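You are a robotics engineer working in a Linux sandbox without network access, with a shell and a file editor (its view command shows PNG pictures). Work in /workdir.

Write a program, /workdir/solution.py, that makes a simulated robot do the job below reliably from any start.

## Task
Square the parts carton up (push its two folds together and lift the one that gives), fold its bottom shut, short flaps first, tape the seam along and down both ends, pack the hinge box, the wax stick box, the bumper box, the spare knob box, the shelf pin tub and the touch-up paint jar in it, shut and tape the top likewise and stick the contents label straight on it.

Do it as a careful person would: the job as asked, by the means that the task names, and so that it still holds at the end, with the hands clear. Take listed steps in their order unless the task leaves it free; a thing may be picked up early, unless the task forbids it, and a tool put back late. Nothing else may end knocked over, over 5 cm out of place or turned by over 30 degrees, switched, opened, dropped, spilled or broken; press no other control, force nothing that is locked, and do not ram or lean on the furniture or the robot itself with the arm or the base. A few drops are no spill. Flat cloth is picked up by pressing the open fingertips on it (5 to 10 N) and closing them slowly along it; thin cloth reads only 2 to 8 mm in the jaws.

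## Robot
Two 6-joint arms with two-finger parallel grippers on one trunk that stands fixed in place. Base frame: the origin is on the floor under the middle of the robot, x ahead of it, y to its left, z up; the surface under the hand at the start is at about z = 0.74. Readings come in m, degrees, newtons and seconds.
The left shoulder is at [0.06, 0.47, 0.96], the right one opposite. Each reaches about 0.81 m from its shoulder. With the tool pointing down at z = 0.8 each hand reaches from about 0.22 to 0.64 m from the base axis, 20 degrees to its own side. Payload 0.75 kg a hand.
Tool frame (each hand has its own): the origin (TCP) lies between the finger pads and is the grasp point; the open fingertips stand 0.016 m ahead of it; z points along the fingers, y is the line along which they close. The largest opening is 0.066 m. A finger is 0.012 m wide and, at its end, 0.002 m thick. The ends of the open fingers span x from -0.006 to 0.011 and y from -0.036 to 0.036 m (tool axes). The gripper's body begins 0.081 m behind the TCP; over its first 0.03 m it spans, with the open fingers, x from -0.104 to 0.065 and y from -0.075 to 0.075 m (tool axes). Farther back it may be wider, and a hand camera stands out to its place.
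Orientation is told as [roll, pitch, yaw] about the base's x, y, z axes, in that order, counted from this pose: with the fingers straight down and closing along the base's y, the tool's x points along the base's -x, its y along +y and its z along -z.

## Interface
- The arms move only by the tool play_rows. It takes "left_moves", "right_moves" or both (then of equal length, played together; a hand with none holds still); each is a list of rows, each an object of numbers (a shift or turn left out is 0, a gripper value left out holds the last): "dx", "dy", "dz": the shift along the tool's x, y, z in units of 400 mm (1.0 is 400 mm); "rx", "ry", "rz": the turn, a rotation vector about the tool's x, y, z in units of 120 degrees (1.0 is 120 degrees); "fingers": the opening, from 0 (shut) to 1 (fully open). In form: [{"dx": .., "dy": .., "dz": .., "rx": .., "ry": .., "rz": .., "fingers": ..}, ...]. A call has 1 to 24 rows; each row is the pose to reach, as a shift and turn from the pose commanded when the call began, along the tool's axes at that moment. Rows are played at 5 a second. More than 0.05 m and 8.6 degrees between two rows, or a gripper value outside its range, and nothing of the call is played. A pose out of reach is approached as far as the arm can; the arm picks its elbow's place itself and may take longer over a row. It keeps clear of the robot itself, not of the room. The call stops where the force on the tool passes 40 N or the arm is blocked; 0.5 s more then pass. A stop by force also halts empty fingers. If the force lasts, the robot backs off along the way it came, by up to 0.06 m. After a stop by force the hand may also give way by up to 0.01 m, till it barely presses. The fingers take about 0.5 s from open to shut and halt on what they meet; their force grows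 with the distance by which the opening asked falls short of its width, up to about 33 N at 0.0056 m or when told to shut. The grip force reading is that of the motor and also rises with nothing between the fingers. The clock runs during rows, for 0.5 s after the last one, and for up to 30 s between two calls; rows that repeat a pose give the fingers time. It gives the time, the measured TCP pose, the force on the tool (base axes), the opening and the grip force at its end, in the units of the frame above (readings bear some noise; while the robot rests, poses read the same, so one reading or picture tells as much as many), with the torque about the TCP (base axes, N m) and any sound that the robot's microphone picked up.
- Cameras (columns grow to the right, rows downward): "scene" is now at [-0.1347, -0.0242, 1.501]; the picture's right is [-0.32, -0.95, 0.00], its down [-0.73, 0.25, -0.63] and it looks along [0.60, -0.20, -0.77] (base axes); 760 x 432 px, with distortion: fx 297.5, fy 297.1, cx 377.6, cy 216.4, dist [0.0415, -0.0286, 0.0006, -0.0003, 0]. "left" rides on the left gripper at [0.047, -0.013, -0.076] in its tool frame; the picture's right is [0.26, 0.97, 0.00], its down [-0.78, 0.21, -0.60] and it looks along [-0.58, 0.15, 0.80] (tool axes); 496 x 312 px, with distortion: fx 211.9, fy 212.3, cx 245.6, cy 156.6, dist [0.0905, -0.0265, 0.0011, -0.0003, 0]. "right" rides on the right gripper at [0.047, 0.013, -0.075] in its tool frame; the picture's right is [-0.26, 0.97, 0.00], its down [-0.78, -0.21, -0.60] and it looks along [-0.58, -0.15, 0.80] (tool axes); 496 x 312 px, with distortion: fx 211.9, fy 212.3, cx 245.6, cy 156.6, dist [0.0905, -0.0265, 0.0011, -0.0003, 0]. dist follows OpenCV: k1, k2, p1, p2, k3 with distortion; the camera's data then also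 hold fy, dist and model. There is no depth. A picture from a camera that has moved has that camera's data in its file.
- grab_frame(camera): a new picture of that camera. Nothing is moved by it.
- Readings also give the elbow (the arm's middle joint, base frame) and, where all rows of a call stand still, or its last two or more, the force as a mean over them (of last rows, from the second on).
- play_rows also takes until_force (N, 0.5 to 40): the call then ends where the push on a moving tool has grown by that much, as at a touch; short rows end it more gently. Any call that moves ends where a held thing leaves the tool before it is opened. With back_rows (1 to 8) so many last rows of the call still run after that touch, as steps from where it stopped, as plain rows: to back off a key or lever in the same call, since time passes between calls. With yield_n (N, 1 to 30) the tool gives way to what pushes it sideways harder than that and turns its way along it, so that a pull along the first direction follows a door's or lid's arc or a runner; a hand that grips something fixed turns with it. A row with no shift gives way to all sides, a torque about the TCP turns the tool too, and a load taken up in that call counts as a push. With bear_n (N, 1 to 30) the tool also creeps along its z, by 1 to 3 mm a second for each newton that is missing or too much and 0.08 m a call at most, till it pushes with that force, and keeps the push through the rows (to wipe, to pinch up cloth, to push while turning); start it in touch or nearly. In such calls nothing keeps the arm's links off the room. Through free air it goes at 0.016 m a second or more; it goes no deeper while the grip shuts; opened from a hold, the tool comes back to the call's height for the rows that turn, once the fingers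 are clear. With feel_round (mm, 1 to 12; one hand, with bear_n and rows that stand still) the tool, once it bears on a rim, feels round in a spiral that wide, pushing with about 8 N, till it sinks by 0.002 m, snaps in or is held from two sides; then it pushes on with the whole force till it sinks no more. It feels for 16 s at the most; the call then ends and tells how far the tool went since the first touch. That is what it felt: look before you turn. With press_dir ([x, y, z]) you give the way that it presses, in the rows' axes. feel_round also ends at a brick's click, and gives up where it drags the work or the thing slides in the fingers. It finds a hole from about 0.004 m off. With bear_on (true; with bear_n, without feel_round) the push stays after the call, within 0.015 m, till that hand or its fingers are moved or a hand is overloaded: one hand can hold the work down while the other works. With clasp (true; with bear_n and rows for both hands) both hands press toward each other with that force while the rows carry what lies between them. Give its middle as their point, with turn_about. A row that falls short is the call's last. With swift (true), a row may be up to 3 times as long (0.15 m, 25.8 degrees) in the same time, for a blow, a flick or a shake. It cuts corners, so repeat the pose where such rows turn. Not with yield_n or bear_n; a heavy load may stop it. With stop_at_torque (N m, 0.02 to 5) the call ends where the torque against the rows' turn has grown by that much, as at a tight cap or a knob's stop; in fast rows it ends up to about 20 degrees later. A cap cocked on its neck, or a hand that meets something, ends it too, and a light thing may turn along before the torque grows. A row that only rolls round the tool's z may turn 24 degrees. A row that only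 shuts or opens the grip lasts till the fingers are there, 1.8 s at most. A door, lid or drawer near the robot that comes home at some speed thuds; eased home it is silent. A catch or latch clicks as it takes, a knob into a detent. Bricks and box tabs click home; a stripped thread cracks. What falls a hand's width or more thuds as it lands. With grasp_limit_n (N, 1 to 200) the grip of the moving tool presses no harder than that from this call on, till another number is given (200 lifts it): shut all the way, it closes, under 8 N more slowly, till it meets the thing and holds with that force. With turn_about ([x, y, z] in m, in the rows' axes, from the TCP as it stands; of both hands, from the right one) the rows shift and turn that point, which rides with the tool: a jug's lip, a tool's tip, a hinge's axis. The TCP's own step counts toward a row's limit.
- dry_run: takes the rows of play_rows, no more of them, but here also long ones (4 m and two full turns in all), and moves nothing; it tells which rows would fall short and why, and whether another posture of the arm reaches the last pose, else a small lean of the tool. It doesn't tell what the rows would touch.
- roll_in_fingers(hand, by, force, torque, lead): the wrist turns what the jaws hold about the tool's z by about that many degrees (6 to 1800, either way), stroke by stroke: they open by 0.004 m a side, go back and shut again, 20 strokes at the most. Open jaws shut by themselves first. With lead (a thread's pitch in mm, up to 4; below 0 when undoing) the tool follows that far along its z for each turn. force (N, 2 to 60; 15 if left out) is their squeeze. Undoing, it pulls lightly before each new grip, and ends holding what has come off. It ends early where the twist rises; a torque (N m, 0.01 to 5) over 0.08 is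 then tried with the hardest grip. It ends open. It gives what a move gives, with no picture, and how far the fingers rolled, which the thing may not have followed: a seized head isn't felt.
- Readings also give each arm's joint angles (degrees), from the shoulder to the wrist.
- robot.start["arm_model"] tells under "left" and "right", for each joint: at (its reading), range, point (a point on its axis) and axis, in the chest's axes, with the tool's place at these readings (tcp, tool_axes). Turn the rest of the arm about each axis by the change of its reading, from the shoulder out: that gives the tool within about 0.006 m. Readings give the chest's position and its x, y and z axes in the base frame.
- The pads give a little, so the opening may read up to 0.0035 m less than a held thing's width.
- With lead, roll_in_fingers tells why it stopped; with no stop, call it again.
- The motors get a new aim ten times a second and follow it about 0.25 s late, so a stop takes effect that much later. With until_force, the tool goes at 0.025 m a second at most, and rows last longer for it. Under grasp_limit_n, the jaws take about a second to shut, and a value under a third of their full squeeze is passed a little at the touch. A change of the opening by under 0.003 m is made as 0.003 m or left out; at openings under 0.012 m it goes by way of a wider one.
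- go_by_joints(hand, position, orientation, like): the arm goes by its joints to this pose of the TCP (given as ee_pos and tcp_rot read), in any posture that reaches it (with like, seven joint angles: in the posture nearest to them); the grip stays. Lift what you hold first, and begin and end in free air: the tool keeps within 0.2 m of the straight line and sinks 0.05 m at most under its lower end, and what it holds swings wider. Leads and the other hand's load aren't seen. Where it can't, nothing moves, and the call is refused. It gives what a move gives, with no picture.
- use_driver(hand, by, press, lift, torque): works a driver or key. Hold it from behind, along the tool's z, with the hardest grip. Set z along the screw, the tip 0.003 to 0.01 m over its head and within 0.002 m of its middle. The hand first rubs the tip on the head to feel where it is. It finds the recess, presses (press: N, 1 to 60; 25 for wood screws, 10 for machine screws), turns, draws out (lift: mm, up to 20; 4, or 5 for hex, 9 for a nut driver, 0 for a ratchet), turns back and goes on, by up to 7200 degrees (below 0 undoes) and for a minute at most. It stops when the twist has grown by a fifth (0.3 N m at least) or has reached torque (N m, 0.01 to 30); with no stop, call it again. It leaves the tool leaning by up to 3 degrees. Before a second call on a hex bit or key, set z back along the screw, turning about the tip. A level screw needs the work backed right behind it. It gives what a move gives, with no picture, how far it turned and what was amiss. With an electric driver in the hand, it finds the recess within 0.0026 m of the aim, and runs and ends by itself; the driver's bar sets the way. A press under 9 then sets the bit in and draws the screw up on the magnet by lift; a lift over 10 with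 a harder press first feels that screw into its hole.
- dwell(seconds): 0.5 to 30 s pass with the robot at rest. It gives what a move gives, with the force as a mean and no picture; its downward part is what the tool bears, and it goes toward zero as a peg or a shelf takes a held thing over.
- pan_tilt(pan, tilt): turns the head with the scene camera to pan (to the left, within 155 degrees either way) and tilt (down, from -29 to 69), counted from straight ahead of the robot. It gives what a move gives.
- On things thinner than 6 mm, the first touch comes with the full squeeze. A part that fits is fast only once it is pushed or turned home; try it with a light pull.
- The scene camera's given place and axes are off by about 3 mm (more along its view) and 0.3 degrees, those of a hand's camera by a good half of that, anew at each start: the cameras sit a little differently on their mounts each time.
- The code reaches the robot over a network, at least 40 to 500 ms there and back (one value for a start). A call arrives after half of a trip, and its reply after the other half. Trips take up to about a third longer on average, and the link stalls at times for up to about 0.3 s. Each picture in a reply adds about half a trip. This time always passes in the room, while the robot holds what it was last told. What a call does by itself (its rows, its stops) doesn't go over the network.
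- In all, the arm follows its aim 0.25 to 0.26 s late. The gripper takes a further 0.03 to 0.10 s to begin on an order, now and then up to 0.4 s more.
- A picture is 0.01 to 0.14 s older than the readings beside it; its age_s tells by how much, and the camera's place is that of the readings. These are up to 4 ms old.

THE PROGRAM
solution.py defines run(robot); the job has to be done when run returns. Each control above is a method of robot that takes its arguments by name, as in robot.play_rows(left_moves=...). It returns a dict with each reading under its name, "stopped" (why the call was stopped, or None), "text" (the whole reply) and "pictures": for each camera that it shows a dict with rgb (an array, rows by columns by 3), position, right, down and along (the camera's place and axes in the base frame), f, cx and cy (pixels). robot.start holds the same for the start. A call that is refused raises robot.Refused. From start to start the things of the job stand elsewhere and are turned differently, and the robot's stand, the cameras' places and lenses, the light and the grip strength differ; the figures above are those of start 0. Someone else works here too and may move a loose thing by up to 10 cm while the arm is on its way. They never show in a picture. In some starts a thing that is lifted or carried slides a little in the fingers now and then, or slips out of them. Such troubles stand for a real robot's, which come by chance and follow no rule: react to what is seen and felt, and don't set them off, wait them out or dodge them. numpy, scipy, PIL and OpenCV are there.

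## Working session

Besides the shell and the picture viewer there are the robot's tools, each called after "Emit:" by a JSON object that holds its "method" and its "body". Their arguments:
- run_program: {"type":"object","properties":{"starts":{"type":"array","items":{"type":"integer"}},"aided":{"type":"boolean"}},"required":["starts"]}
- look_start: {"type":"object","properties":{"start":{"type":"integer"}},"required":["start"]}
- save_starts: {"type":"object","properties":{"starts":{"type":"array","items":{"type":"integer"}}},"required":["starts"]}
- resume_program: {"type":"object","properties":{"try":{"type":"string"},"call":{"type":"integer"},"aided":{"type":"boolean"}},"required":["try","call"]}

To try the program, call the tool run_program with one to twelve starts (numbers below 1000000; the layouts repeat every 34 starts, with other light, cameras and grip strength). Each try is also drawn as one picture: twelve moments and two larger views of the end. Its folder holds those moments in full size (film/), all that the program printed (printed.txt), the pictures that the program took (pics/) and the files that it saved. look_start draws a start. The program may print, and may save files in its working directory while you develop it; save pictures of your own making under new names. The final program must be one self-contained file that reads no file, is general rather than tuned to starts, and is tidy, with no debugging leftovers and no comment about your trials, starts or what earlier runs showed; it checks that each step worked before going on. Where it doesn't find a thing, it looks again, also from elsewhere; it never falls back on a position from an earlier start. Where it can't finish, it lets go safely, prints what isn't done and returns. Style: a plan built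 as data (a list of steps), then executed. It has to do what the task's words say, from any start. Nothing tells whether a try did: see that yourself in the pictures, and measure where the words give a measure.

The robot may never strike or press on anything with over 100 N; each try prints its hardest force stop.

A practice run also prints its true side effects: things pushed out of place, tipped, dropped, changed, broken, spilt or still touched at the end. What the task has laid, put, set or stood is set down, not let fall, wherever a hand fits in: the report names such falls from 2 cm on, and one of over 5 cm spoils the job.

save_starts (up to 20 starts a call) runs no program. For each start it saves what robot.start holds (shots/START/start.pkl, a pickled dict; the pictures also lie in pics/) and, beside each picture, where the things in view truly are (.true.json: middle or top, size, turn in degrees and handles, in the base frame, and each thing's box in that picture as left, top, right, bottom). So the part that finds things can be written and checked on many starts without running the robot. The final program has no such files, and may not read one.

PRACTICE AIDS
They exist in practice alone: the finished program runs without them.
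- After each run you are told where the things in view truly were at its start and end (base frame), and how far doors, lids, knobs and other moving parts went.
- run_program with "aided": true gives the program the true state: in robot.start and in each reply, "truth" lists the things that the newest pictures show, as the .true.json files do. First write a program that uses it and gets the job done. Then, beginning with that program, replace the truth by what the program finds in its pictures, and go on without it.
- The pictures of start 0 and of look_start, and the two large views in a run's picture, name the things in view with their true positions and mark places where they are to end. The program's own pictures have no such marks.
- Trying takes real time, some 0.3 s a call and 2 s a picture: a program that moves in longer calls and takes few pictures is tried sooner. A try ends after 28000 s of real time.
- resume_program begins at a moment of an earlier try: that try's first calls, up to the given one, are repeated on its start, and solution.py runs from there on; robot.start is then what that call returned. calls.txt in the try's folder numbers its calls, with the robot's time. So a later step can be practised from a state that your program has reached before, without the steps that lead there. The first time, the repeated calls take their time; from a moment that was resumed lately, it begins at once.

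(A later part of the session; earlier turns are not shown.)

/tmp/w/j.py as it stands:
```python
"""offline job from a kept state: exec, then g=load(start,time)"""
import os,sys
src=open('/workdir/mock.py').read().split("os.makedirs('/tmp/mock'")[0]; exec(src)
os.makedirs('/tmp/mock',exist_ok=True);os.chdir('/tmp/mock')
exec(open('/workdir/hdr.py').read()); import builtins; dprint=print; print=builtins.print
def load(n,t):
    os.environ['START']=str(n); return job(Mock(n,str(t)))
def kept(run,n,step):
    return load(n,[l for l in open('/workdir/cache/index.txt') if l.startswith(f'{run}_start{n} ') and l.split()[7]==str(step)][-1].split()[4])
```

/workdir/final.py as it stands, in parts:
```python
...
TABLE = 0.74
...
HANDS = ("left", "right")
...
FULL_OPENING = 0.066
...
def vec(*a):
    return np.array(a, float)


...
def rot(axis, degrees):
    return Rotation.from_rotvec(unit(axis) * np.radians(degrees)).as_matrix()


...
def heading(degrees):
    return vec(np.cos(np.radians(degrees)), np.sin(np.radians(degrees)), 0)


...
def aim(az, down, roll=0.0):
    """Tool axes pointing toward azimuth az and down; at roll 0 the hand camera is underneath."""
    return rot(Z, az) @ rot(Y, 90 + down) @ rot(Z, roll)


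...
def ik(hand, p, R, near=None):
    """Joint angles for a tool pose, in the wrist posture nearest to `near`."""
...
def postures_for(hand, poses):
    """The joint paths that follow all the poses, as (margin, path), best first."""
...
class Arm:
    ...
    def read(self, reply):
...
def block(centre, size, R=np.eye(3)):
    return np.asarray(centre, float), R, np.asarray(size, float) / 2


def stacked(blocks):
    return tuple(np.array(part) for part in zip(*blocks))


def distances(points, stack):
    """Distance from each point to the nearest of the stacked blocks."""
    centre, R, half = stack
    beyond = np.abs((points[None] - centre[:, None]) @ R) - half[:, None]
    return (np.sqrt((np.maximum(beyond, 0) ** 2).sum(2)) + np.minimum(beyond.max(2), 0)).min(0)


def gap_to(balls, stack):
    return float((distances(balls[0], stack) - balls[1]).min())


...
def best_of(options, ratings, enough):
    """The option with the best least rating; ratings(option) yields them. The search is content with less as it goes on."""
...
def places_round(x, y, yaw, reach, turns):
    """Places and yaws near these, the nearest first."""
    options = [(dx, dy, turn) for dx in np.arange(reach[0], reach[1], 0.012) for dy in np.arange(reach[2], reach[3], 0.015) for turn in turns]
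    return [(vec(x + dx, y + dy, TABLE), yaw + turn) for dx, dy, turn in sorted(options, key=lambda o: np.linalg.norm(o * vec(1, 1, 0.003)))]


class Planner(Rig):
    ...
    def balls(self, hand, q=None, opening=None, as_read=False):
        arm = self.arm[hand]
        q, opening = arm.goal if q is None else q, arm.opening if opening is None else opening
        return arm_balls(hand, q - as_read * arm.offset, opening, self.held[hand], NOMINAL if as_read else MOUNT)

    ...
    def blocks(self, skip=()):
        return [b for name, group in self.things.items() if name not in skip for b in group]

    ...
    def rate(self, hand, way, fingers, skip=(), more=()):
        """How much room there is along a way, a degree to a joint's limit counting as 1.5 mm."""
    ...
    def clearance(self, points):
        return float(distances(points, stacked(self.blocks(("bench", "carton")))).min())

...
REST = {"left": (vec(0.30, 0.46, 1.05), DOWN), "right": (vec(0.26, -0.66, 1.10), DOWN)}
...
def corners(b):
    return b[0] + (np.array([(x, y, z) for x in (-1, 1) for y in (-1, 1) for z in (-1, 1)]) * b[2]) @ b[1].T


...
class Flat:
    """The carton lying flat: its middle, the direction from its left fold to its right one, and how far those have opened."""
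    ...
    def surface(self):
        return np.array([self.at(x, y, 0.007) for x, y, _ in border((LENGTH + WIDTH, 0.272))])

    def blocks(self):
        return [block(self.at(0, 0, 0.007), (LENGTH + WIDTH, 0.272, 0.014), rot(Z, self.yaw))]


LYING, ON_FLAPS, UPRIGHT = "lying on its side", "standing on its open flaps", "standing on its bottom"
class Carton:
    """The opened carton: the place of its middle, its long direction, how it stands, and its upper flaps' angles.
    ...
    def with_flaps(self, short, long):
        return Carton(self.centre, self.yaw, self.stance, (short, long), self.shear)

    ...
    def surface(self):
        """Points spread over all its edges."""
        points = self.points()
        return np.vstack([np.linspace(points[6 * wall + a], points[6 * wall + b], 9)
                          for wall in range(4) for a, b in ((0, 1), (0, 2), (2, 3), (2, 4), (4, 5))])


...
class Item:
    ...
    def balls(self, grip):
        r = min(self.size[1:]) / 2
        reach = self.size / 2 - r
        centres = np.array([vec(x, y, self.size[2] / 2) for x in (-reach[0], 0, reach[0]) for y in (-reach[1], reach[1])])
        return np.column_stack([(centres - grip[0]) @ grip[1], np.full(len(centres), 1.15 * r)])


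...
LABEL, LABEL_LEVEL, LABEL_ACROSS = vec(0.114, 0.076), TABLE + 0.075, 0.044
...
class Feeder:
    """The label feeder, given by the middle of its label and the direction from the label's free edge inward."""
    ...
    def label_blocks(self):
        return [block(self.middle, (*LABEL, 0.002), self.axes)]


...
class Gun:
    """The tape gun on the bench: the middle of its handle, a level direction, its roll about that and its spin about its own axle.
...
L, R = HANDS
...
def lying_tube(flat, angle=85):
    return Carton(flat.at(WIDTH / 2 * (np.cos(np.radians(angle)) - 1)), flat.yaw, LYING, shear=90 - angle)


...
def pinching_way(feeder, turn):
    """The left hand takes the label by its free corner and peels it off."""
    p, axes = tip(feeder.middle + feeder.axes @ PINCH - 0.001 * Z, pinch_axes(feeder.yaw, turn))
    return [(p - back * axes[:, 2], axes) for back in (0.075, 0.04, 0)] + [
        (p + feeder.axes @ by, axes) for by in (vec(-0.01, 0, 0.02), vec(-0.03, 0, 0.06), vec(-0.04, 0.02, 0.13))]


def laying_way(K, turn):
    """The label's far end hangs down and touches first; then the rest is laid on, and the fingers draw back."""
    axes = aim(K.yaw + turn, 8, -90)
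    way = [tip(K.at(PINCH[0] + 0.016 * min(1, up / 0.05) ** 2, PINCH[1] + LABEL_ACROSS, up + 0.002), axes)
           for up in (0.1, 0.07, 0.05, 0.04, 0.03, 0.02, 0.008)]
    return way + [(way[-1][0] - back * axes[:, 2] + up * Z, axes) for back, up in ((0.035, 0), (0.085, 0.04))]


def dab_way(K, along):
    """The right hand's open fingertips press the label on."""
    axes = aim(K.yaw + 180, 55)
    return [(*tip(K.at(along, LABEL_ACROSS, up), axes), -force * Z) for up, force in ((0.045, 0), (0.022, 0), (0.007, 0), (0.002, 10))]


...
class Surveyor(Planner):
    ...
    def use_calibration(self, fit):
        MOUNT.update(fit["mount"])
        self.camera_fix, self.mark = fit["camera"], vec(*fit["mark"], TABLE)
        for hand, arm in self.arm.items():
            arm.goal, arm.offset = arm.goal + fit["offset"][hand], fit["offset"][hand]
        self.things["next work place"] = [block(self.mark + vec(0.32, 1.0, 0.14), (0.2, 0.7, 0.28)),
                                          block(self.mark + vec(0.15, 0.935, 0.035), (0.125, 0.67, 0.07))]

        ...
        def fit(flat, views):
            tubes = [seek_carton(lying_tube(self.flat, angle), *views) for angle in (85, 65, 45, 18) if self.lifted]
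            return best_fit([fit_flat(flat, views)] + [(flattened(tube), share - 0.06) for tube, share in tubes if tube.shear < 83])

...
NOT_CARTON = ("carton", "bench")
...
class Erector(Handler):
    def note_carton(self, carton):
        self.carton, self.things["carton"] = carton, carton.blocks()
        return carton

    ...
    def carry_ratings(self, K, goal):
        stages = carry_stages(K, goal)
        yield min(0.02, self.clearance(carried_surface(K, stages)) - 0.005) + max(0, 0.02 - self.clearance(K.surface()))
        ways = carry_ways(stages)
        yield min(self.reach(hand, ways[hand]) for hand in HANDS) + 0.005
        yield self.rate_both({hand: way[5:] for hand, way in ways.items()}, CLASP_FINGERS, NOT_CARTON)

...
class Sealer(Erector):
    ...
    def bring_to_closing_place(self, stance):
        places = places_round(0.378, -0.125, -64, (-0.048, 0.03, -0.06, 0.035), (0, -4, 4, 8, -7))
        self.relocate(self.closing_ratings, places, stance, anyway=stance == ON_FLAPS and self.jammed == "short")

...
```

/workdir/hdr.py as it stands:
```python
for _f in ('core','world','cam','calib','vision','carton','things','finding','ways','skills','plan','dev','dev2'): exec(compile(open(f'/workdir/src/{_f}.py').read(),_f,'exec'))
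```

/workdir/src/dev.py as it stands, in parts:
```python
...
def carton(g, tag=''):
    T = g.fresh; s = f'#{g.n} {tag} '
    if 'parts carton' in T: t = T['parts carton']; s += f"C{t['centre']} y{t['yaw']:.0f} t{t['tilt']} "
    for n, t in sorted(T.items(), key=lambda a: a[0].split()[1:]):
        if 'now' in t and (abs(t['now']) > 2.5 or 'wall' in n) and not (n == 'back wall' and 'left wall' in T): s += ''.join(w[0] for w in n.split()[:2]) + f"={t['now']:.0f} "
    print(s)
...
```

```bash
cd /workdir && cat > /tmp/w/mc.py <<'E'
exec(open('/tmp/w/j.py').read())
import time
def setup(base,mark,f,card):
    g=kept('100',base,13); g.mark=vec(*mark,TABLE); g.fit['mark']=mark; g.use_calibration(g.fit)
    g.clutter.bare_to=g.mark[1]+.517
    g.feeder=Feeder(g.mark+vec(f[0],f[1],0),f[2],LABEL_LEVEL); g.things.update(feeder=g.feeder.blocks(),label=g.feeder.label_blocks())
    g.things['card']=[block(vec(*(g.mark[:2]+card[:2]),TABLE+.13)+.1*heading(card[2]),(.2,.44,.26),rot(Z,card[2]))]
    g.gun=Gun(g.mark+vec(-.074,-.368,0),9); g.things['gun']=g.gun.blocks()
    for h in HANDS: g.arm[h].goal=ik(h,*REST[h])
    return g
OUT=[]
def fake_best(options,ratings,enough,_b=best_of):
    r=_b(options,ratings,enough); OUT.append(r[0]); return r
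def fakes(g):
    g.see_carton=lambda: g.carton
    g.carry=lambda goal: g.note_carton(goal)
    g.rest=lambda *a: 0
    g.see_feeder=lambda: g.feeder
class Done(Exception): pass
def stop(*a,**k): raise Done()
def chain_plan(g,which='fcpCl'):
    global best_of,print
    fakes(g); res={}; best_of=fake_best; P=print; print=lambda *a,**k:0
    def run(tag,f):
        OUT.clear(); t=time.time()
        try: f()
        except Done: pass
        except Trouble as e: res[tag+'!']=1
        res[tag]=round((OUT[-1] if tag!='l' or len(OUT)<2 or tag+'!' in res else OUT[-2])*1000) if OUT else None; res[tag+'K']=(g.carton.centre[:2].round(3).tolist(),round(g.carton.yaw),round(time.time()-t))
    rating,goal=best_of((Flat(*at) for at in places_round(0.39, -0.305, -90, (-0.048, 0.04, -0.06, 0.11), (0, 6, -6, 12, -12))),g.squaring_ratings,.012)
    res['f']=round(rating*1000); g.note_carton(lying_tube(goal)); g.placed_for=None
    run('c',lambda: g.bring_to_closing_place(ON_FLAPS))
    g.note_carton(g.carton.with_flaps(90,90))
    run('p',g.bring_to_packing_place)
    run('C',lambda: g.bring_to_closing_place(UPRIGHT))
    g.note_carton(g.carton.with_flaps(90,90))
    g.get_ready=stop
    run('l',g.take_label)
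    print=P
    return res
def sample(seed):
    r=np.random.default_rng(seed)
    while 1:
        mark=(r.choice([.48,.48,.48,.43]),r.choice([-.245,-.295,-.345,-.345,-.395,-.445]))
        f=(r.uniform(.03,.18),r.uniform(.285,.435),r.uniform(-36,36)); card=vec(r.uniform(.19,.32),r.uniform(-.03,.16),r.uniform(-21,21))
        F=Feeder(vec(*mark,0)+vec(f[0],f[1],0),f[2],LABEL_LEVEL); c=block(vec(*(np.array(mark)+card[:2]),TABLE+.13)+.05*heading(card[2]),(.1,.42,.26),rot(Z,card[2]))
        if distances(corners(F.blocks()[0]),stacked([c])).min()>.015 and np.hypot(f[0]-.11,f[1]-.35)<.095: return int(r.choice([151,152,153,154,155,170,171,172,173,174,175,176])),mark,f,card
if __name__=='__main__' and len(sys.argv)>2:
    for seed in range(int(sys.argv[1]),int(sys.argv[2])):
        s=sample(seed); g=setup(*s); res=chain_plan(g)
        print(seed,np.round(s[1],3),np.round(s[2],3),np.round(s[3],2),' '.join(f"{k}={v}" for k,v in res.items() if 'K' not in k),'|',res['pK'],res['lK'],flush=True)
E
(timeout 560 python3 /tmp/w/mc.py 0 24 > /tmp/w/mc_a.txt 2>&1 &) ; timeout 560 python3 /tmp/w/mc.py 24 48 > /tmp/w/mc_b.txt 2>&1; cat /tmp/w/mc_a.txt /tmp/w/mc_b.txt
```

```text
0 [ 0.43  -0.345] [  0.07    0.291 -34.81 ] [0.3  0.14 4.48] f=-9 c=12 p=11 C=7 l=15 | ([0.324, 0.0], -84, 5) ([0.354, -0.17], -71, 0)
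1 [ 0.48  -0.345] [ 0.112  0.289 18.253] [ 0.26  0.03 12.11] f=13 c=16 p=18 C=10 l!=1 l=-5 | ([0.36, 0.0], -78, 0) ([0.39, -0.155], -68, 45)
2 [ 0.43  -0.295] [  0.075   0.407 -29.382] [  0.27   0.11 -13.11] f=13 c=15 p=19 C=12 l=-2 | ([0.348, 0.0], -78, 0) ([0.403, -0.165], -56, 55)
3 [ 0.43  -0.245] [0.066 0.405 5.916] [ 0.2   0.05 -0.88] f=13 c=16 p=14 C=12 l=14 | ([0.36, 0.0], -78, 0) ([0.379, -0.165], -66, 14)
4 [ 0.48  -0.445] [  0.107   0.431 -30.18 ] [ 0.27  0.04 12.68] f=12 c=14 p=6 C=11 l=8 | ([0.336, -0.045], -90, 3) ([0.378, -0.155], -68, 0)
5 [ 0.48  -0.395] [  0.151   0.362 -15.422] [ 0.2   0.04 -3.84] f=13 c=16 p=12 C=10 l=10 | ([0.36, -0.015], -90, 2) ([0.39, -0.155], -68, 0)
6 [ 0.48  -0.345] [ 0.081  0.34  -9.036] [0.32 0.09 7.32] f=11 c=16 p=18 C=12 l=14 | ([0.36, 0.0], -78, 0) ([0.402, -0.14], -64, 0)
7 [ 0.43  -0.345] [  0.165   0.401 -19.785] [  0.23   0.14 -20.78] f=13 c=15 p=18 C=12 l=16 | ([0.36, 0.0], -78, 0) ([0.39, -0.14], -64, 0)
8 [ 0.48  -0.295] [ 0.178  0.333 20.776] [ 0.3   0.04 -2.61] f=13 c=17 p=19 C=12 l=16 | ([0.36, 0.0], -78, 0) ([0.39, -0.14], -64, 0)
9 [ 0.48  -0.445] [ 0.073  0.375 19.982] [ 0.28  0.14 15.14] f=10 c=15 p=6 C=11 l!=1 l=-8 | ([0.312, -0.045], -90, 4) ([0.378, -0.155], -68, 72)
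10 [ 0.43  -0.445] [  0.061   0.409 -25.252] [ 0.26 -0.    7.94] f=-4 c=10 p=6 C=7 l=11 | ([0.324, -0.045], -90, 7) ([0.355, -0.15], -71, 15)
11 [ 0.48  -0.245] [  0.105   0.375 -33.934] [  0.21   0.15 -18.04] f=13 c=14 p=19 C=12 l=14 | ([0.36, 0.0], -78, 0) ([0.402, -0.14], -64, 0)
12 [ 0.48  -0.245] [  0.164   0.414 -35.796] [  0.26  -0.01 -10.17] f=13 c=17 p=19 C=12 l!=1 l=-19 | ([0.36, 0.0], -78, 0) ([0.39, -0.14], -64, 45)
13 [ 0.48  -0.395] [  0.091   0.363 -27.573] [  0.3    0.06 -10.57] f=12 c=16 p=12 C=12 l=18 | ([0.348, -0.03], -78, 1) ([0.39, -0.125], -64, 0)
14 [ 0.48  -0.395] [ 0.084  0.39  25.929] [ 0.27  0.07 11.02] f=11 c=16 p=12 C=10 l=-2 | ([0.36, -0.015], -90, 2) ([0.403, -0.195], -61, 69)
15 [ 0.43  -0.395] [  0.152   0.337 -32.772] [ 0.26 -0.    9.19] f=13 c=15 p=12 C=12 l=14 | ([0.336, -0.03], -78, 2) ([0.39, -0.125], -64, 0)
16 [ 0.48  -0.345] [  0.095   0.299 -10.938] [ 0.27 -0.03 15.73] f=13 c=14 p=18 C=12 l=8 | ([0.36, 0.0], -78, 0) ([0.39, -0.125], -64, 0)
24 [ 0.48  -0.295] [0.091 0.371 0.461] [ 0.26  0.08 15.71] f=13 c=17 p=19 C=12 l=16 | ([0.36, 0.0], -78, 0) ([0.39, -0.14], -64, 0)
25 [ 0.48  -0.245] [ 0.03   0.317 -9.502] [ 0.19  0.01 20.62] f=11 c=14 p=15 C=10 l=8 | ([0.36, 0.0], -78, 0) ([0.355, -0.12], -71, 37)
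26 [ 0.43  -0.345] [ 0.065  0.295 15.326] [0.3  0.07 5.64] f=0 c=15 p=11 C=12 l!=1 l=-4 | ([0.324, -0.015], -78, 3) ([0.378, -0.155], -68, 62)
27 [ 0.48  -0.395] [  0.077   0.303 -12.701] [  0.31   0.12 -20.58] f=12 c=15 p=12 C=12 l=8 | ([0.348, -0.03], -78, 2) ([0.379, -0.195], -66, 26)
28 [ 0.48  -0.445] [  0.163   0.4   -33.682] [ 0.2   0.03 15.79] f=13 c=16 p=6 C=10 l!=1 l=-10 | ([0.324, -0.045], -90, 3) ([0.378, -0.155], -68, 49)
29 [ 0.43  -0.245] [  0.106   0.363 -16.905] [ 0.21 -0.03 -4.46] f=13 c=14 p=19 C=12 l=12 | ([0.36, 0.0], -78, 0) ([0.39, -0.125], -64, 0)
30 [ 0.48  -0.295] [0.094 0.299 6.667] [ 0.29  0.13 -7.29] f=13 c=16 p=19 C=12 l=9 | ([0.36, 0.0], -78, 0) ([0.402, -0.14], -64, 0)
31 [ 0.48  -0.445] [ 0.04   0.386 -1.977] [  0.28  -0.02 -18.85] f=7 c=12 p=6 C=12 l=12 | ([0.336, -0.045], -90, 4) ([0.379, -0.18], -66, 24)
32 [ 0.43  -0.245] [  0.116   0.342 -12.749] [ 0.28  0.15 19.61] f=13 c=15 p=19 C=12 l=17 | ([0.36, 0.0], -78, 0) ([0.39, -0.14], -64, 0)
33 [ 0.43  -0.345] [  0.115   0.421 -17.694] [ 0.27  0.04 10.77] f=13 c=15 p=18 C=12 l=15 | ([0.36, 0.0], -78, 0) ([0.39, -0.155], -64, 0)
34 [ 0.48  -0.445] [ 0.108  0.43  29.617] [  0.28   0.11 -13.49] f=13 c=16 p=6 C=11 l=6 | ([0.336, -0.045], -90, 3) ([0.391, -0.21], -61, 38)
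35 [ 0.48  -0.345] [ 0.099  0.425 32.171] [ 0.2  -0.03 -1.96] f=13 c=16 p=18 C=12 l=9 | ([0.36, 0.0], -78, 0) ([0.39, -0.125], -64, 0)
36 [ 0.48  -0.295] [ 0.09   0.419 -6.956] [0.28 0.07 1.49] f=13 c=15 p=19 C=12 l=14 | ([0.36, 0.0], -78, 0) ([0.39, -0.125], -64, 0)
37 [ 0.48  -0.245] [ 0.058  0.301 25.1  ] [  0.28   0.02 -15.57] f=11 c=15 p=19 C=11 l=13 | ([0.36, 0.0], -78, 0) ([0.379, -0.165], -66, 10)
38 [ 0.48  -0.345] [0.067 0.393 9.692] [ 0.31 -0.02 14.07] f=12 c=15 p=18 C=12 l=17 | ([0.36, 0.0], -78, 0) ([0.39, -0.14], -64, 0)
39 [ 0.43  -0.345] [  0.111   0.305 -13.94 ] [  0.27   0.12 -14.65] f=10 c=15 p=15 C=12 l=16 | ([0.36, 0.0], -78, 0) ([0.39, -0.14], -64, 0)
40 [ 0.48  -0.395] [  0.134   0.426 -31.705] [ 0.28  0.15 -1.02] f=13 c=14 p=12 C=12 l=8 | ([0.348, -0.03], -78, 2) ([0.39, -0.125], -64, 0)
41 [ 0.48  -0.445] [ 0.145  0.304 23.543] [0.3  0.04 0.48] f=13 c=15 p=6 C=10 l!=1 l=-500 | ([0.324, -0.045], -90, 4) ([0.378, -0.155], -68, 47)
42 [ 0.48  -0.395] [ 0.049  0.353 -9.303] [ 0.31  0.09 13.56] f=5 c=14 p=14 C=12 l=14 | ([0.36, -0.03], -84, 1) ([0.39, -0.155], -64, 0)
43 [ 0.48  -0.295] [ 0.093  0.353 32.783] [ 0.31  0.02 -9.3 ] f=13 c=15 p=19 C=12 l=11 | ([0.36, 0.0], -78, 0) ([0.379, -0.165], -66, 10)
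44 [ 0.48  -0.245] [ 0.069  0.346 33.781] [  0.21   0.13 -14.15] f=13 c=16 p=18 C=10 l=10 | ([0.36, 0.0], -78, 0) ([0.39, -0.155], -68, 0)
45 [ 0.43  -0.345] [ 0.109  0.4   22.442] [ 0.26  0.12 12.44] f=12 c=16 p=18 C=11 l=7 | ([0.36, 0.0], -78, 0) ([0.378, -0.155], -68, 0)
```

```bash
cd /workdir && cat > /tmp/w/mc2.py <<'E'
import sys; sys.argv=sys.argv[:1]
exec(open('/tmp/w/mc.py').read())
cases={s:sample(s) for s in (1,2,9,12,14,26,28,41)}
cases['L22']=(174,(.48,-.395),(.146,.339,35),vec(.25,.05,0))
T=list(range(-90,-9,5)); print('turn   ',*[f'{t:4d}' for t in T])
def why(g,hand,way,fingers,skip):
    try: margin,path=postures_for(hand,way)[0]
    except OutOfReach: return '   R'
    best=(.0015*margin,'j')
    for n in g.things:
        if n in skip: continue
        st=stacked(g.things[n]); best=min(best,(min(gap_to(g.balls(hand,q,fingers*FULL_OPENING),st) for q in path),n[0]))
    return f'{max(-99,min(99,best[0]*1000)):3.0f}{best[1]}'
for k,s in cases.items():
    g=setup(*s); skip=NOT_CARTON+('label',)
    print(k,g.feeder.middle[:2].round(3),round(g.feeder.yaw),'card',np.round(s[3][:2]+s[1],2))
    print(' pinch ',*[why(g,L,pinching_way(g.feeder,t),.35,skip) for t in T])
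    for at in (((.39,-.14),-64),((.36,-.15),-45),((.38,-.2),-80),((.36,-.1),-90)):
        K=Carton(*at,UPRIGHT,(90,90))
        print(' lay   ',*[why(g,L,laying_way(K,t),0,skip) for t in T],at,why(g,R,dab_way(K,.046)+dab_way(K,-.048),.7,NOT_CARTON))
E
python3 /tmp/w/mc2.py
```

```text
turn     -90  -85  -80  -75  -70  -65  -60  -55  -50  -45  -40  -35  -30  -25  -20  -15  -10
1 [ 0.592 -0.056] 18 card [ 0.74 -0.31]
 pinch    2f   7f  11f  13f  13f  14f  15f  15j  13j  11j   9j   5j   0j    R    R    R    R
 lay       R    R    R    R    R    R    R    R   1j   8j  13j  18j  21j  24j  27j  29j  31j ((0.39, -0.14), -64)  50j
 lay       R    R   0j   7j  13j  18j  22j  25j  28j  31j  33j  35j  36j  37j  37j  38j  37j ((0.36, -0.15), -45)  46j
 lay       R    R    R    R    R    R    R    R    R    R    R    R    R    R    R   5j   9j ((0.38, -0.2), -80)  63r
 lay       R    R    R    R    R    R    R    R    R    R    R    R    R   5j  11j  16j  20j ((0.36, -0.1), -90)  51j
2 [0.505 0.112] -29 card [ 0.7  -0.19]
 pinch  -26n -23n -24n -26n -19n  -3s  -5s  -5s  -5s  -5s  -5s  -5s  -4s   2s   4t   3t   6t
 lay       R    R    R    R    R    R    R    R -15f -15f -15f -15f -12f  -5f   7f  20f  27f ((0.39, -0.14), -64)  47j
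 lay       R    R  -1f   0f  -1f  -2f   4f  18f  31j  31f  32f  35f  38j  39j  40j  40j  40j ((0.36, -0.15), -45)  42j
 lay       R    R    R    R    R    R    R    R    R    R    R    R    R    R   3j   8j  13j ((0.38, -0.2), -80)  61r
 lay       R    R    R    R    R    R    R    R    R    R    R    R -18f -18f -18f -18f -18f ((0.36, -0.1), -90)  54j
9 [ 0.553 -0.07 ] 20 card [ 0.76 -0.3 ]
 pinch    2f   7f  11f  13f  13f  14f  15f  15f  15f  14j  11j   7j   2j    R    R    R    R
 lay       R    R    R    R    R    R    R    R   1j   8j  13j  18j  22j  25j  28j  30j  32j ((0.39, -0.14), -64)  49j
 lay       R    R   0j   8j  14j  18j  23j  26j  29j  32j  34j  36j  37j  38j  39j  39j  38j ((0.36, -0.15), -45)  45j
 lay       R    R    R    R    R    R    R    R    R    R    R    R    R    R    R   5j  10j ((0.38, -0.2), -80)  64r
 lay       R    R    R    R    R    R    R    R    R    R    R    R    R   5j  12j  17j  21j ((0.36, -0.1), -90)  52j
12 [0.644 0.169] -36 card [ 0.74 -0.25]
 pinch     R    R    R    R    R    R    R -30n -30n -30n -30n -21n -13n  -1n  -0s  -5s  -5s
 lay       R    R    R    R    R    R    R    R   5j  11j  16j  21j  24j  27j  30j  32j  33j ((0.39, -0.14), -64)  51j
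 lay       R    R   5j  11j  16j  21j  25j  28j  31j  33j  35j  37j  38j  39j  40j  40j  40j ((0.36, -0.15), -45)  46j
 lay       R    R    R    R    R    R    R    R    R    R    R    R    R    R   3j   9j  13j ((0.38, -0.2), -80)  63r
 lay       R    R    R    R    R    R    R    R    R    R    R    R   2j   9j  15j  19j  23j ((0.36, -0.1), -90)  52j
14 [ 0.564 -0.005] 26 card [ 0.75 -0.32]
 pinch    2f   7f  11f  13f  13f  14f  15f  15f  15f  16f  16f  14j  10j   5j    R    R    R
 lay       R    R    R    R    R    R    R    R   1j   8j  13j  18j  21j  24j  27j  29j  31j ((0.39, -0.14), -64)  50j
 lay       R    R   0j   7j  13j  18j  22j  25j  28j  31j  33j  35j  36j  37j  37j  38j  37j ((0.36, -0.15), -45)  46j
 lay       R    R    R    R    R    R    R    R    R    R    R    R    R    R    R   5j   9j ((0.38, -0.2), -80)  63r
 lay       R    R    R    R    R    R    R    R    R    R    R    R    R   5j  11j  16j  20j ((0.36, -0.1), -90)  51j
26 [ 0.495 -0.05 ] 15 card [ 0.73 -0.27]
 pinch    2f   7f  11f  13f  13f  14f  15f  15f  15f  16f  16f  15f  15f  15j  11j   6j    R
 lay       R    R    R    R    R    R    R    R  -1f   6f  12f  18j  22j  25j  28j  30j  32j ((0.39, -0.14), -64)  29l
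 lay       R    R  -9f  -0f   8f  16f  23j  26j  29j  32j  34j  36j  37j  38j  39j  39j  38j ((0.36, -0.15), -45)  45l
 lay       R    R    R    R    R    R    R    R    R    R    R    R    R    R    R -20f -11f ((0.38, -0.2), -80)  51l
 lay       R    R    R    R    R    R    R    R    R    R    R    R    R   5j  12j  17j  21j ((0.36, -0.1), -90)  29l
28 [ 0.643 -0.045] -34 card [ 0.68 -0.41]
 pinch     R    R    R    R    R    R    R    R    R    R -22n -12n   1n  11j  12n  12n  13n
 lay       R    R    R    R    R    R    R    R   4j  10j  15j  20j  23j  26j  29j  31j  33j ((0.39, -0.14), -64)  50j
 lay       R    R   3j  10j  15j  20j  24j  27j  30j  33j  35j  36j  38j  39j  39j  39j  39j ((0.36, -0.15), -45)  45j
 lay       R    R    R    R    R    R    R    R    R    R    R    R    R    R   2j   7j  12j ((0.38, -0.2), -80)  63r
 lay       R    R    R    R    R    R    R    R    R    R    R    R   1j   8j  14j  18j  22j ((0.36, -0.1), -90)  52j
41 [ 0.625 -0.141] 24 card [ 0.78 -0.41]
 pinch     R    R    R    R    R    R    R    R    R    R    R    R    R    R    R    R    R
 lay       R    R    R    R    R    R    R    R   4j  11j  16j  20j  24j  27j  29j  32j  33j ((0.39, -0.14), -64)  47j
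 lay       R    R   4j  11j  16j  21j  24j  28j  31j  33j  35j  37j  38j  39j  40j  40j  40j ((0.36, -0.15), -45)  42j
 lay       R    R    R    R    R    R    R    R    R    R    R    R    R    R   3j   8j  13j ((0.38, -0.2), -80)  61r
 lay       R    R    R    R    R    R    R    R    R    R    R    R   1j   9j  14j  19j  23j ((0.36, -0.1), -90)  54j
L22 [ 0.626 -0.056] 35 card [ 0.73 -0.34]
 pinch    2f   7f  11j  10j   9j   7j   4j   1j    R    R    R    R    R    R    R    R    R
 lay       R    R    R    R    R    R    R    R   6j  12j  17j  21j  25j  28j  30j  32j  34j ((0.39, -0.14), -64)  49j
 lay       R    R   5j  12j  17j  21j  25j  28j  31j  34j  36j  37j  38j  39j  40j  40j  40j ((0.36, -0.15), -45)  45j
 lay       R    R    R    R    R    R    R    R    R    R    R    R    R    R   4j   9j  13j ((0.38, -0.2), -80)  64r
 lay       R    R    R    R    R    R    R    R    R    R    R    R   3j  10j  15j  20j  24j ((0.36, -0.1), -90)  52j
```

```bash
cd /workdir && cat > /tmp/w/mc3.py <<'E'
import sys; sys.argv=sys.argv[:1]
exec(open('/tmp/w/mc.py').read())
print(aim(0,14,-90).round(2))
cases={'L22':(174,(.48,-.395),(.146,.339,35),vec(.25,.05,0)),26:sample(26)}
T=list(range(-85,-14,5)); skip=NOT_CARTON+('label',)
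def rolled(way,roll): return [(p,R@rot(Z,roll)) for p,R in way]
for k,s in cases.items():
    g=setup(*s); K0=g.note_carton(Carton((.385,-.15),-66,UPRIGHT,(90,90)))
    print(k)
    for yaw in (-40,-50,-60,-70):
      for x in (.32,.35,.38,.41):
        line=f'{yaw} {x}: '
        for y in (-.13,-.16,-.19,-.22,-.25):
            K=Carton((x,y),yaw,UPRIGHT,(90,90))
            car=min(g.carry_ratings(K0,K)); cl=g.clearance(K.surface())-.005
            b=[max((min(g.rate(L,rolled(laying_way(K,t),r),0,skip),g.rate(L,rolled(pinching_way(g.feeder,t),r),.35,skip,K.blocks())+.002),t) for t in T) for r in (0,180)]
            f=lambda v:f'{max(-99,v*1000):3.0f}'
            line+=f' [{f(min(car,cl))} {f(b[0][0])}{b[0][1]} {f(b[1][0])}{b[1][1]}]'
        print(line,flush=True)
E
timeout 570 python3 /tmp/w/mc3.py
```

```text
[[-0.   -0.24  0.97]
 [-1.    0.    0.  ]
 [-0.   -0.97 -0.24]]
L22
-40 0.32:  [-61  13-80  11-75] [-61  13-80  11-75] [-61  13-80  11-75] [-61  12-75  11-75] [-99   9-70   9-70]
-40 0.35:  [-99  13-80  10-80] [-99  13-80  11-75] [-99  12-75  11-75] [-99  11-70  11-70] [-99   8-65   8-65]
-40 0.38:  [-99  13-80   1-85] [-99  12-75   6-80] [-99  11-70  11-70] [-99   9-65   9-65] [-99   6-60   6-60]
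-40 0.41:  [-99   5-75 -26-70] [-99  11-70 -16-75] [-99   9-65  -4-70] [-99   6-60   2-65] [-99   3-55   3-55]
-50 0.32:  [-41  12-75  11-75] [-41  11-75  11-75] [-41  10-70  10-70] [-41   9-65   9-65] [-41   6-60   6-60]
-50 0.35:  [-31  11-70   4-80] [-31  10-70   4-75] [-31   9-65   5-65] [-31   6-60   6-60] [-31   3-55   3-55]
-50 0.38:  [-99   9-70 -22-75] [-22   9-65 -15-70] [-22   6-60  -9-65] [-99   3-55  -8-55] [-99 -99-15 -99-15]
-50 0.41:  [-99 -10-65 -26-55] [-99  -7-60 -26-55] [-99   2-55 -26-55] [-99 -99-15 -99-15] [-99 -99-15 -99-15]
-60 0.32:  [-29   9-65   0-75] [-29   8-65   0-65] [-29   6-60   4-60] [-29   3-55   3-55] [-29 -99-15 -99-15]
-60 0.35:  [-20   6-65 -17-65] [-20   6-60 -16-60] [-20   3-55 -12-55] [-20 -99-15 -99-15] [-20 -99-15 -99-15]
-60 0.38:  [ -7 -15-60 -26-55] [ -7 -14-55 -26-55] [ -7 -99-15 -99-15] [ -7 -99-15 -99-15] [ -7 -99-15 -99-15]
-60 0.41:  [  8 -28-55 -28-55] [  8 -99-15 -99-15] [  7 -99-15 -99-15] [  6 -99-15 -99-15] [  5 -99-15 -99-15]
-70 0.32:  [-16  -0-60 -11-60] [-16   1-55  -8-55] [-16 -99-15 -99-15] [-16 -99-15 -99-15] [-16 -99-15 -99-15]
-70 0.35:  [  2 -16-55 -18-55] [  2 -99-15 -99-15] [  2 -99-15 -99-15] [  2 -99-15 -99-15] [  2 -99-15 -99-15]
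-70 0.38:  [ 19 -99-15 -99-15] [ 19 -99-15 -99-15] [ 19 -99-15 -99-15] [ 19 -99-15 -99-15] [ 19 -99-15 -99-15]
-70 0.41:  [ 19 -99-15 -99-15] [ 19 -99-15 -99-15] [ 19 -99-15 -99-15] [ 19 -99-15 -99-15] [ 18 -99-15 -99-15]
26
-40 0.32:  [-61  15-70   9-85] [-61  17-60  11-75] [-61  18-45  12-65] [-61  18-45  14-55] [-99  18-45  15-45]
-40 0.35:  [-99  13-80  -1-85] [-99  15-70   7-80] [-99  17-55  12-70] [-99  18-45  14-55] [-99  18-45  15-45]
-40 0.38:  [-99   0-85  -4-85] [-99   3-70   3-70] [-99  10-60  10-60] [-99  18-45  14-50] [-99  17-35  15-40]
-40 0.41:  [-99  -5-75  -4-75] [-99   1-65   2-65] [-99  10-45  10-45] [-99  18-40  16-35] [-99  17-25  16-30]
-50 0.32:  [-41  14-75  -0-85] [-41  16-65  -1-75] [-41  17-55   7-70] [-41  18-45  11-60] [-41  18-40  15-45]
-50 0.35:  [-31  -4-75 -18-75] [-31  -3-65  -4-70] [-31   7-60   7-60] [-31  15-45  13-50] [-31  17-35  15-40]
-50 0.38:  [-99  -8-70  -5-70] [-22  -3-60  -3-60] [-22   6-45  -0-45] [-22  16-40  12-40] [-99  17-25  13-30]
-50 0.41:  [-99 -10-25 -12-60] [-99  -7-55  -7-55] [-99  -1-35  -2-35] [-99  15-25   9-30] [-99  13-20  12-25]
-60 0.32:  [-29  -5-70 -26-70] [-29  -3-65 -14-65] [-29   5-55  -1-60] [-29  12-45   7-50] [-29  17-30   9-40]
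-60 0.35:  [-20  -9-65 -22-65] [-20  -8-55 -10-60] [-20   1-45  -4-50] [-20  11-40   1-40] [-20  15-25   8-35]
-60 0.38:  [ -7 -10-45 -24-55] [ -7  -9-30 -13-50] [ -7  -3-35  -9-40] [ -7   8-30  -4-35] [ -7  12-20   6-25]
-60 0.41:  [-13  -9-40 -21-50] [ -5  -9-35 -11-45] [  2  -8-20 -10-35] [  7   3-20  -9-25] [  5   8-15   6-20]
-70 0.32:  [-16  -9-55 -26-50] [-16  -9-50 -26-25] [-16  -3-45 -19-45] [-16   8-35  -5-40] [-16  10-25  -2-30]
-70 0.35:  [  2 -13-45 -26-50] [  2 -11-30 -26-25] [  2  -6-35 -21-40] [  2   2-25  -7-35] [  2   8-20  -4-25]
-70 0.38:  [  5 -11-45 -26-25] [ 13 -10-40 -26-25] [  9  -9-20 -22-35] [ 15  -2-20 -19-25] [ 15   5-15  -6-20]
-70 0.41:  [-13 -10-35 -26-25] [ -5  -9-20 -26-25] [ -5 -10-20 -26-25] [ -5 -18-15 -21-20] [ -3 -99-15 -99-15]
```

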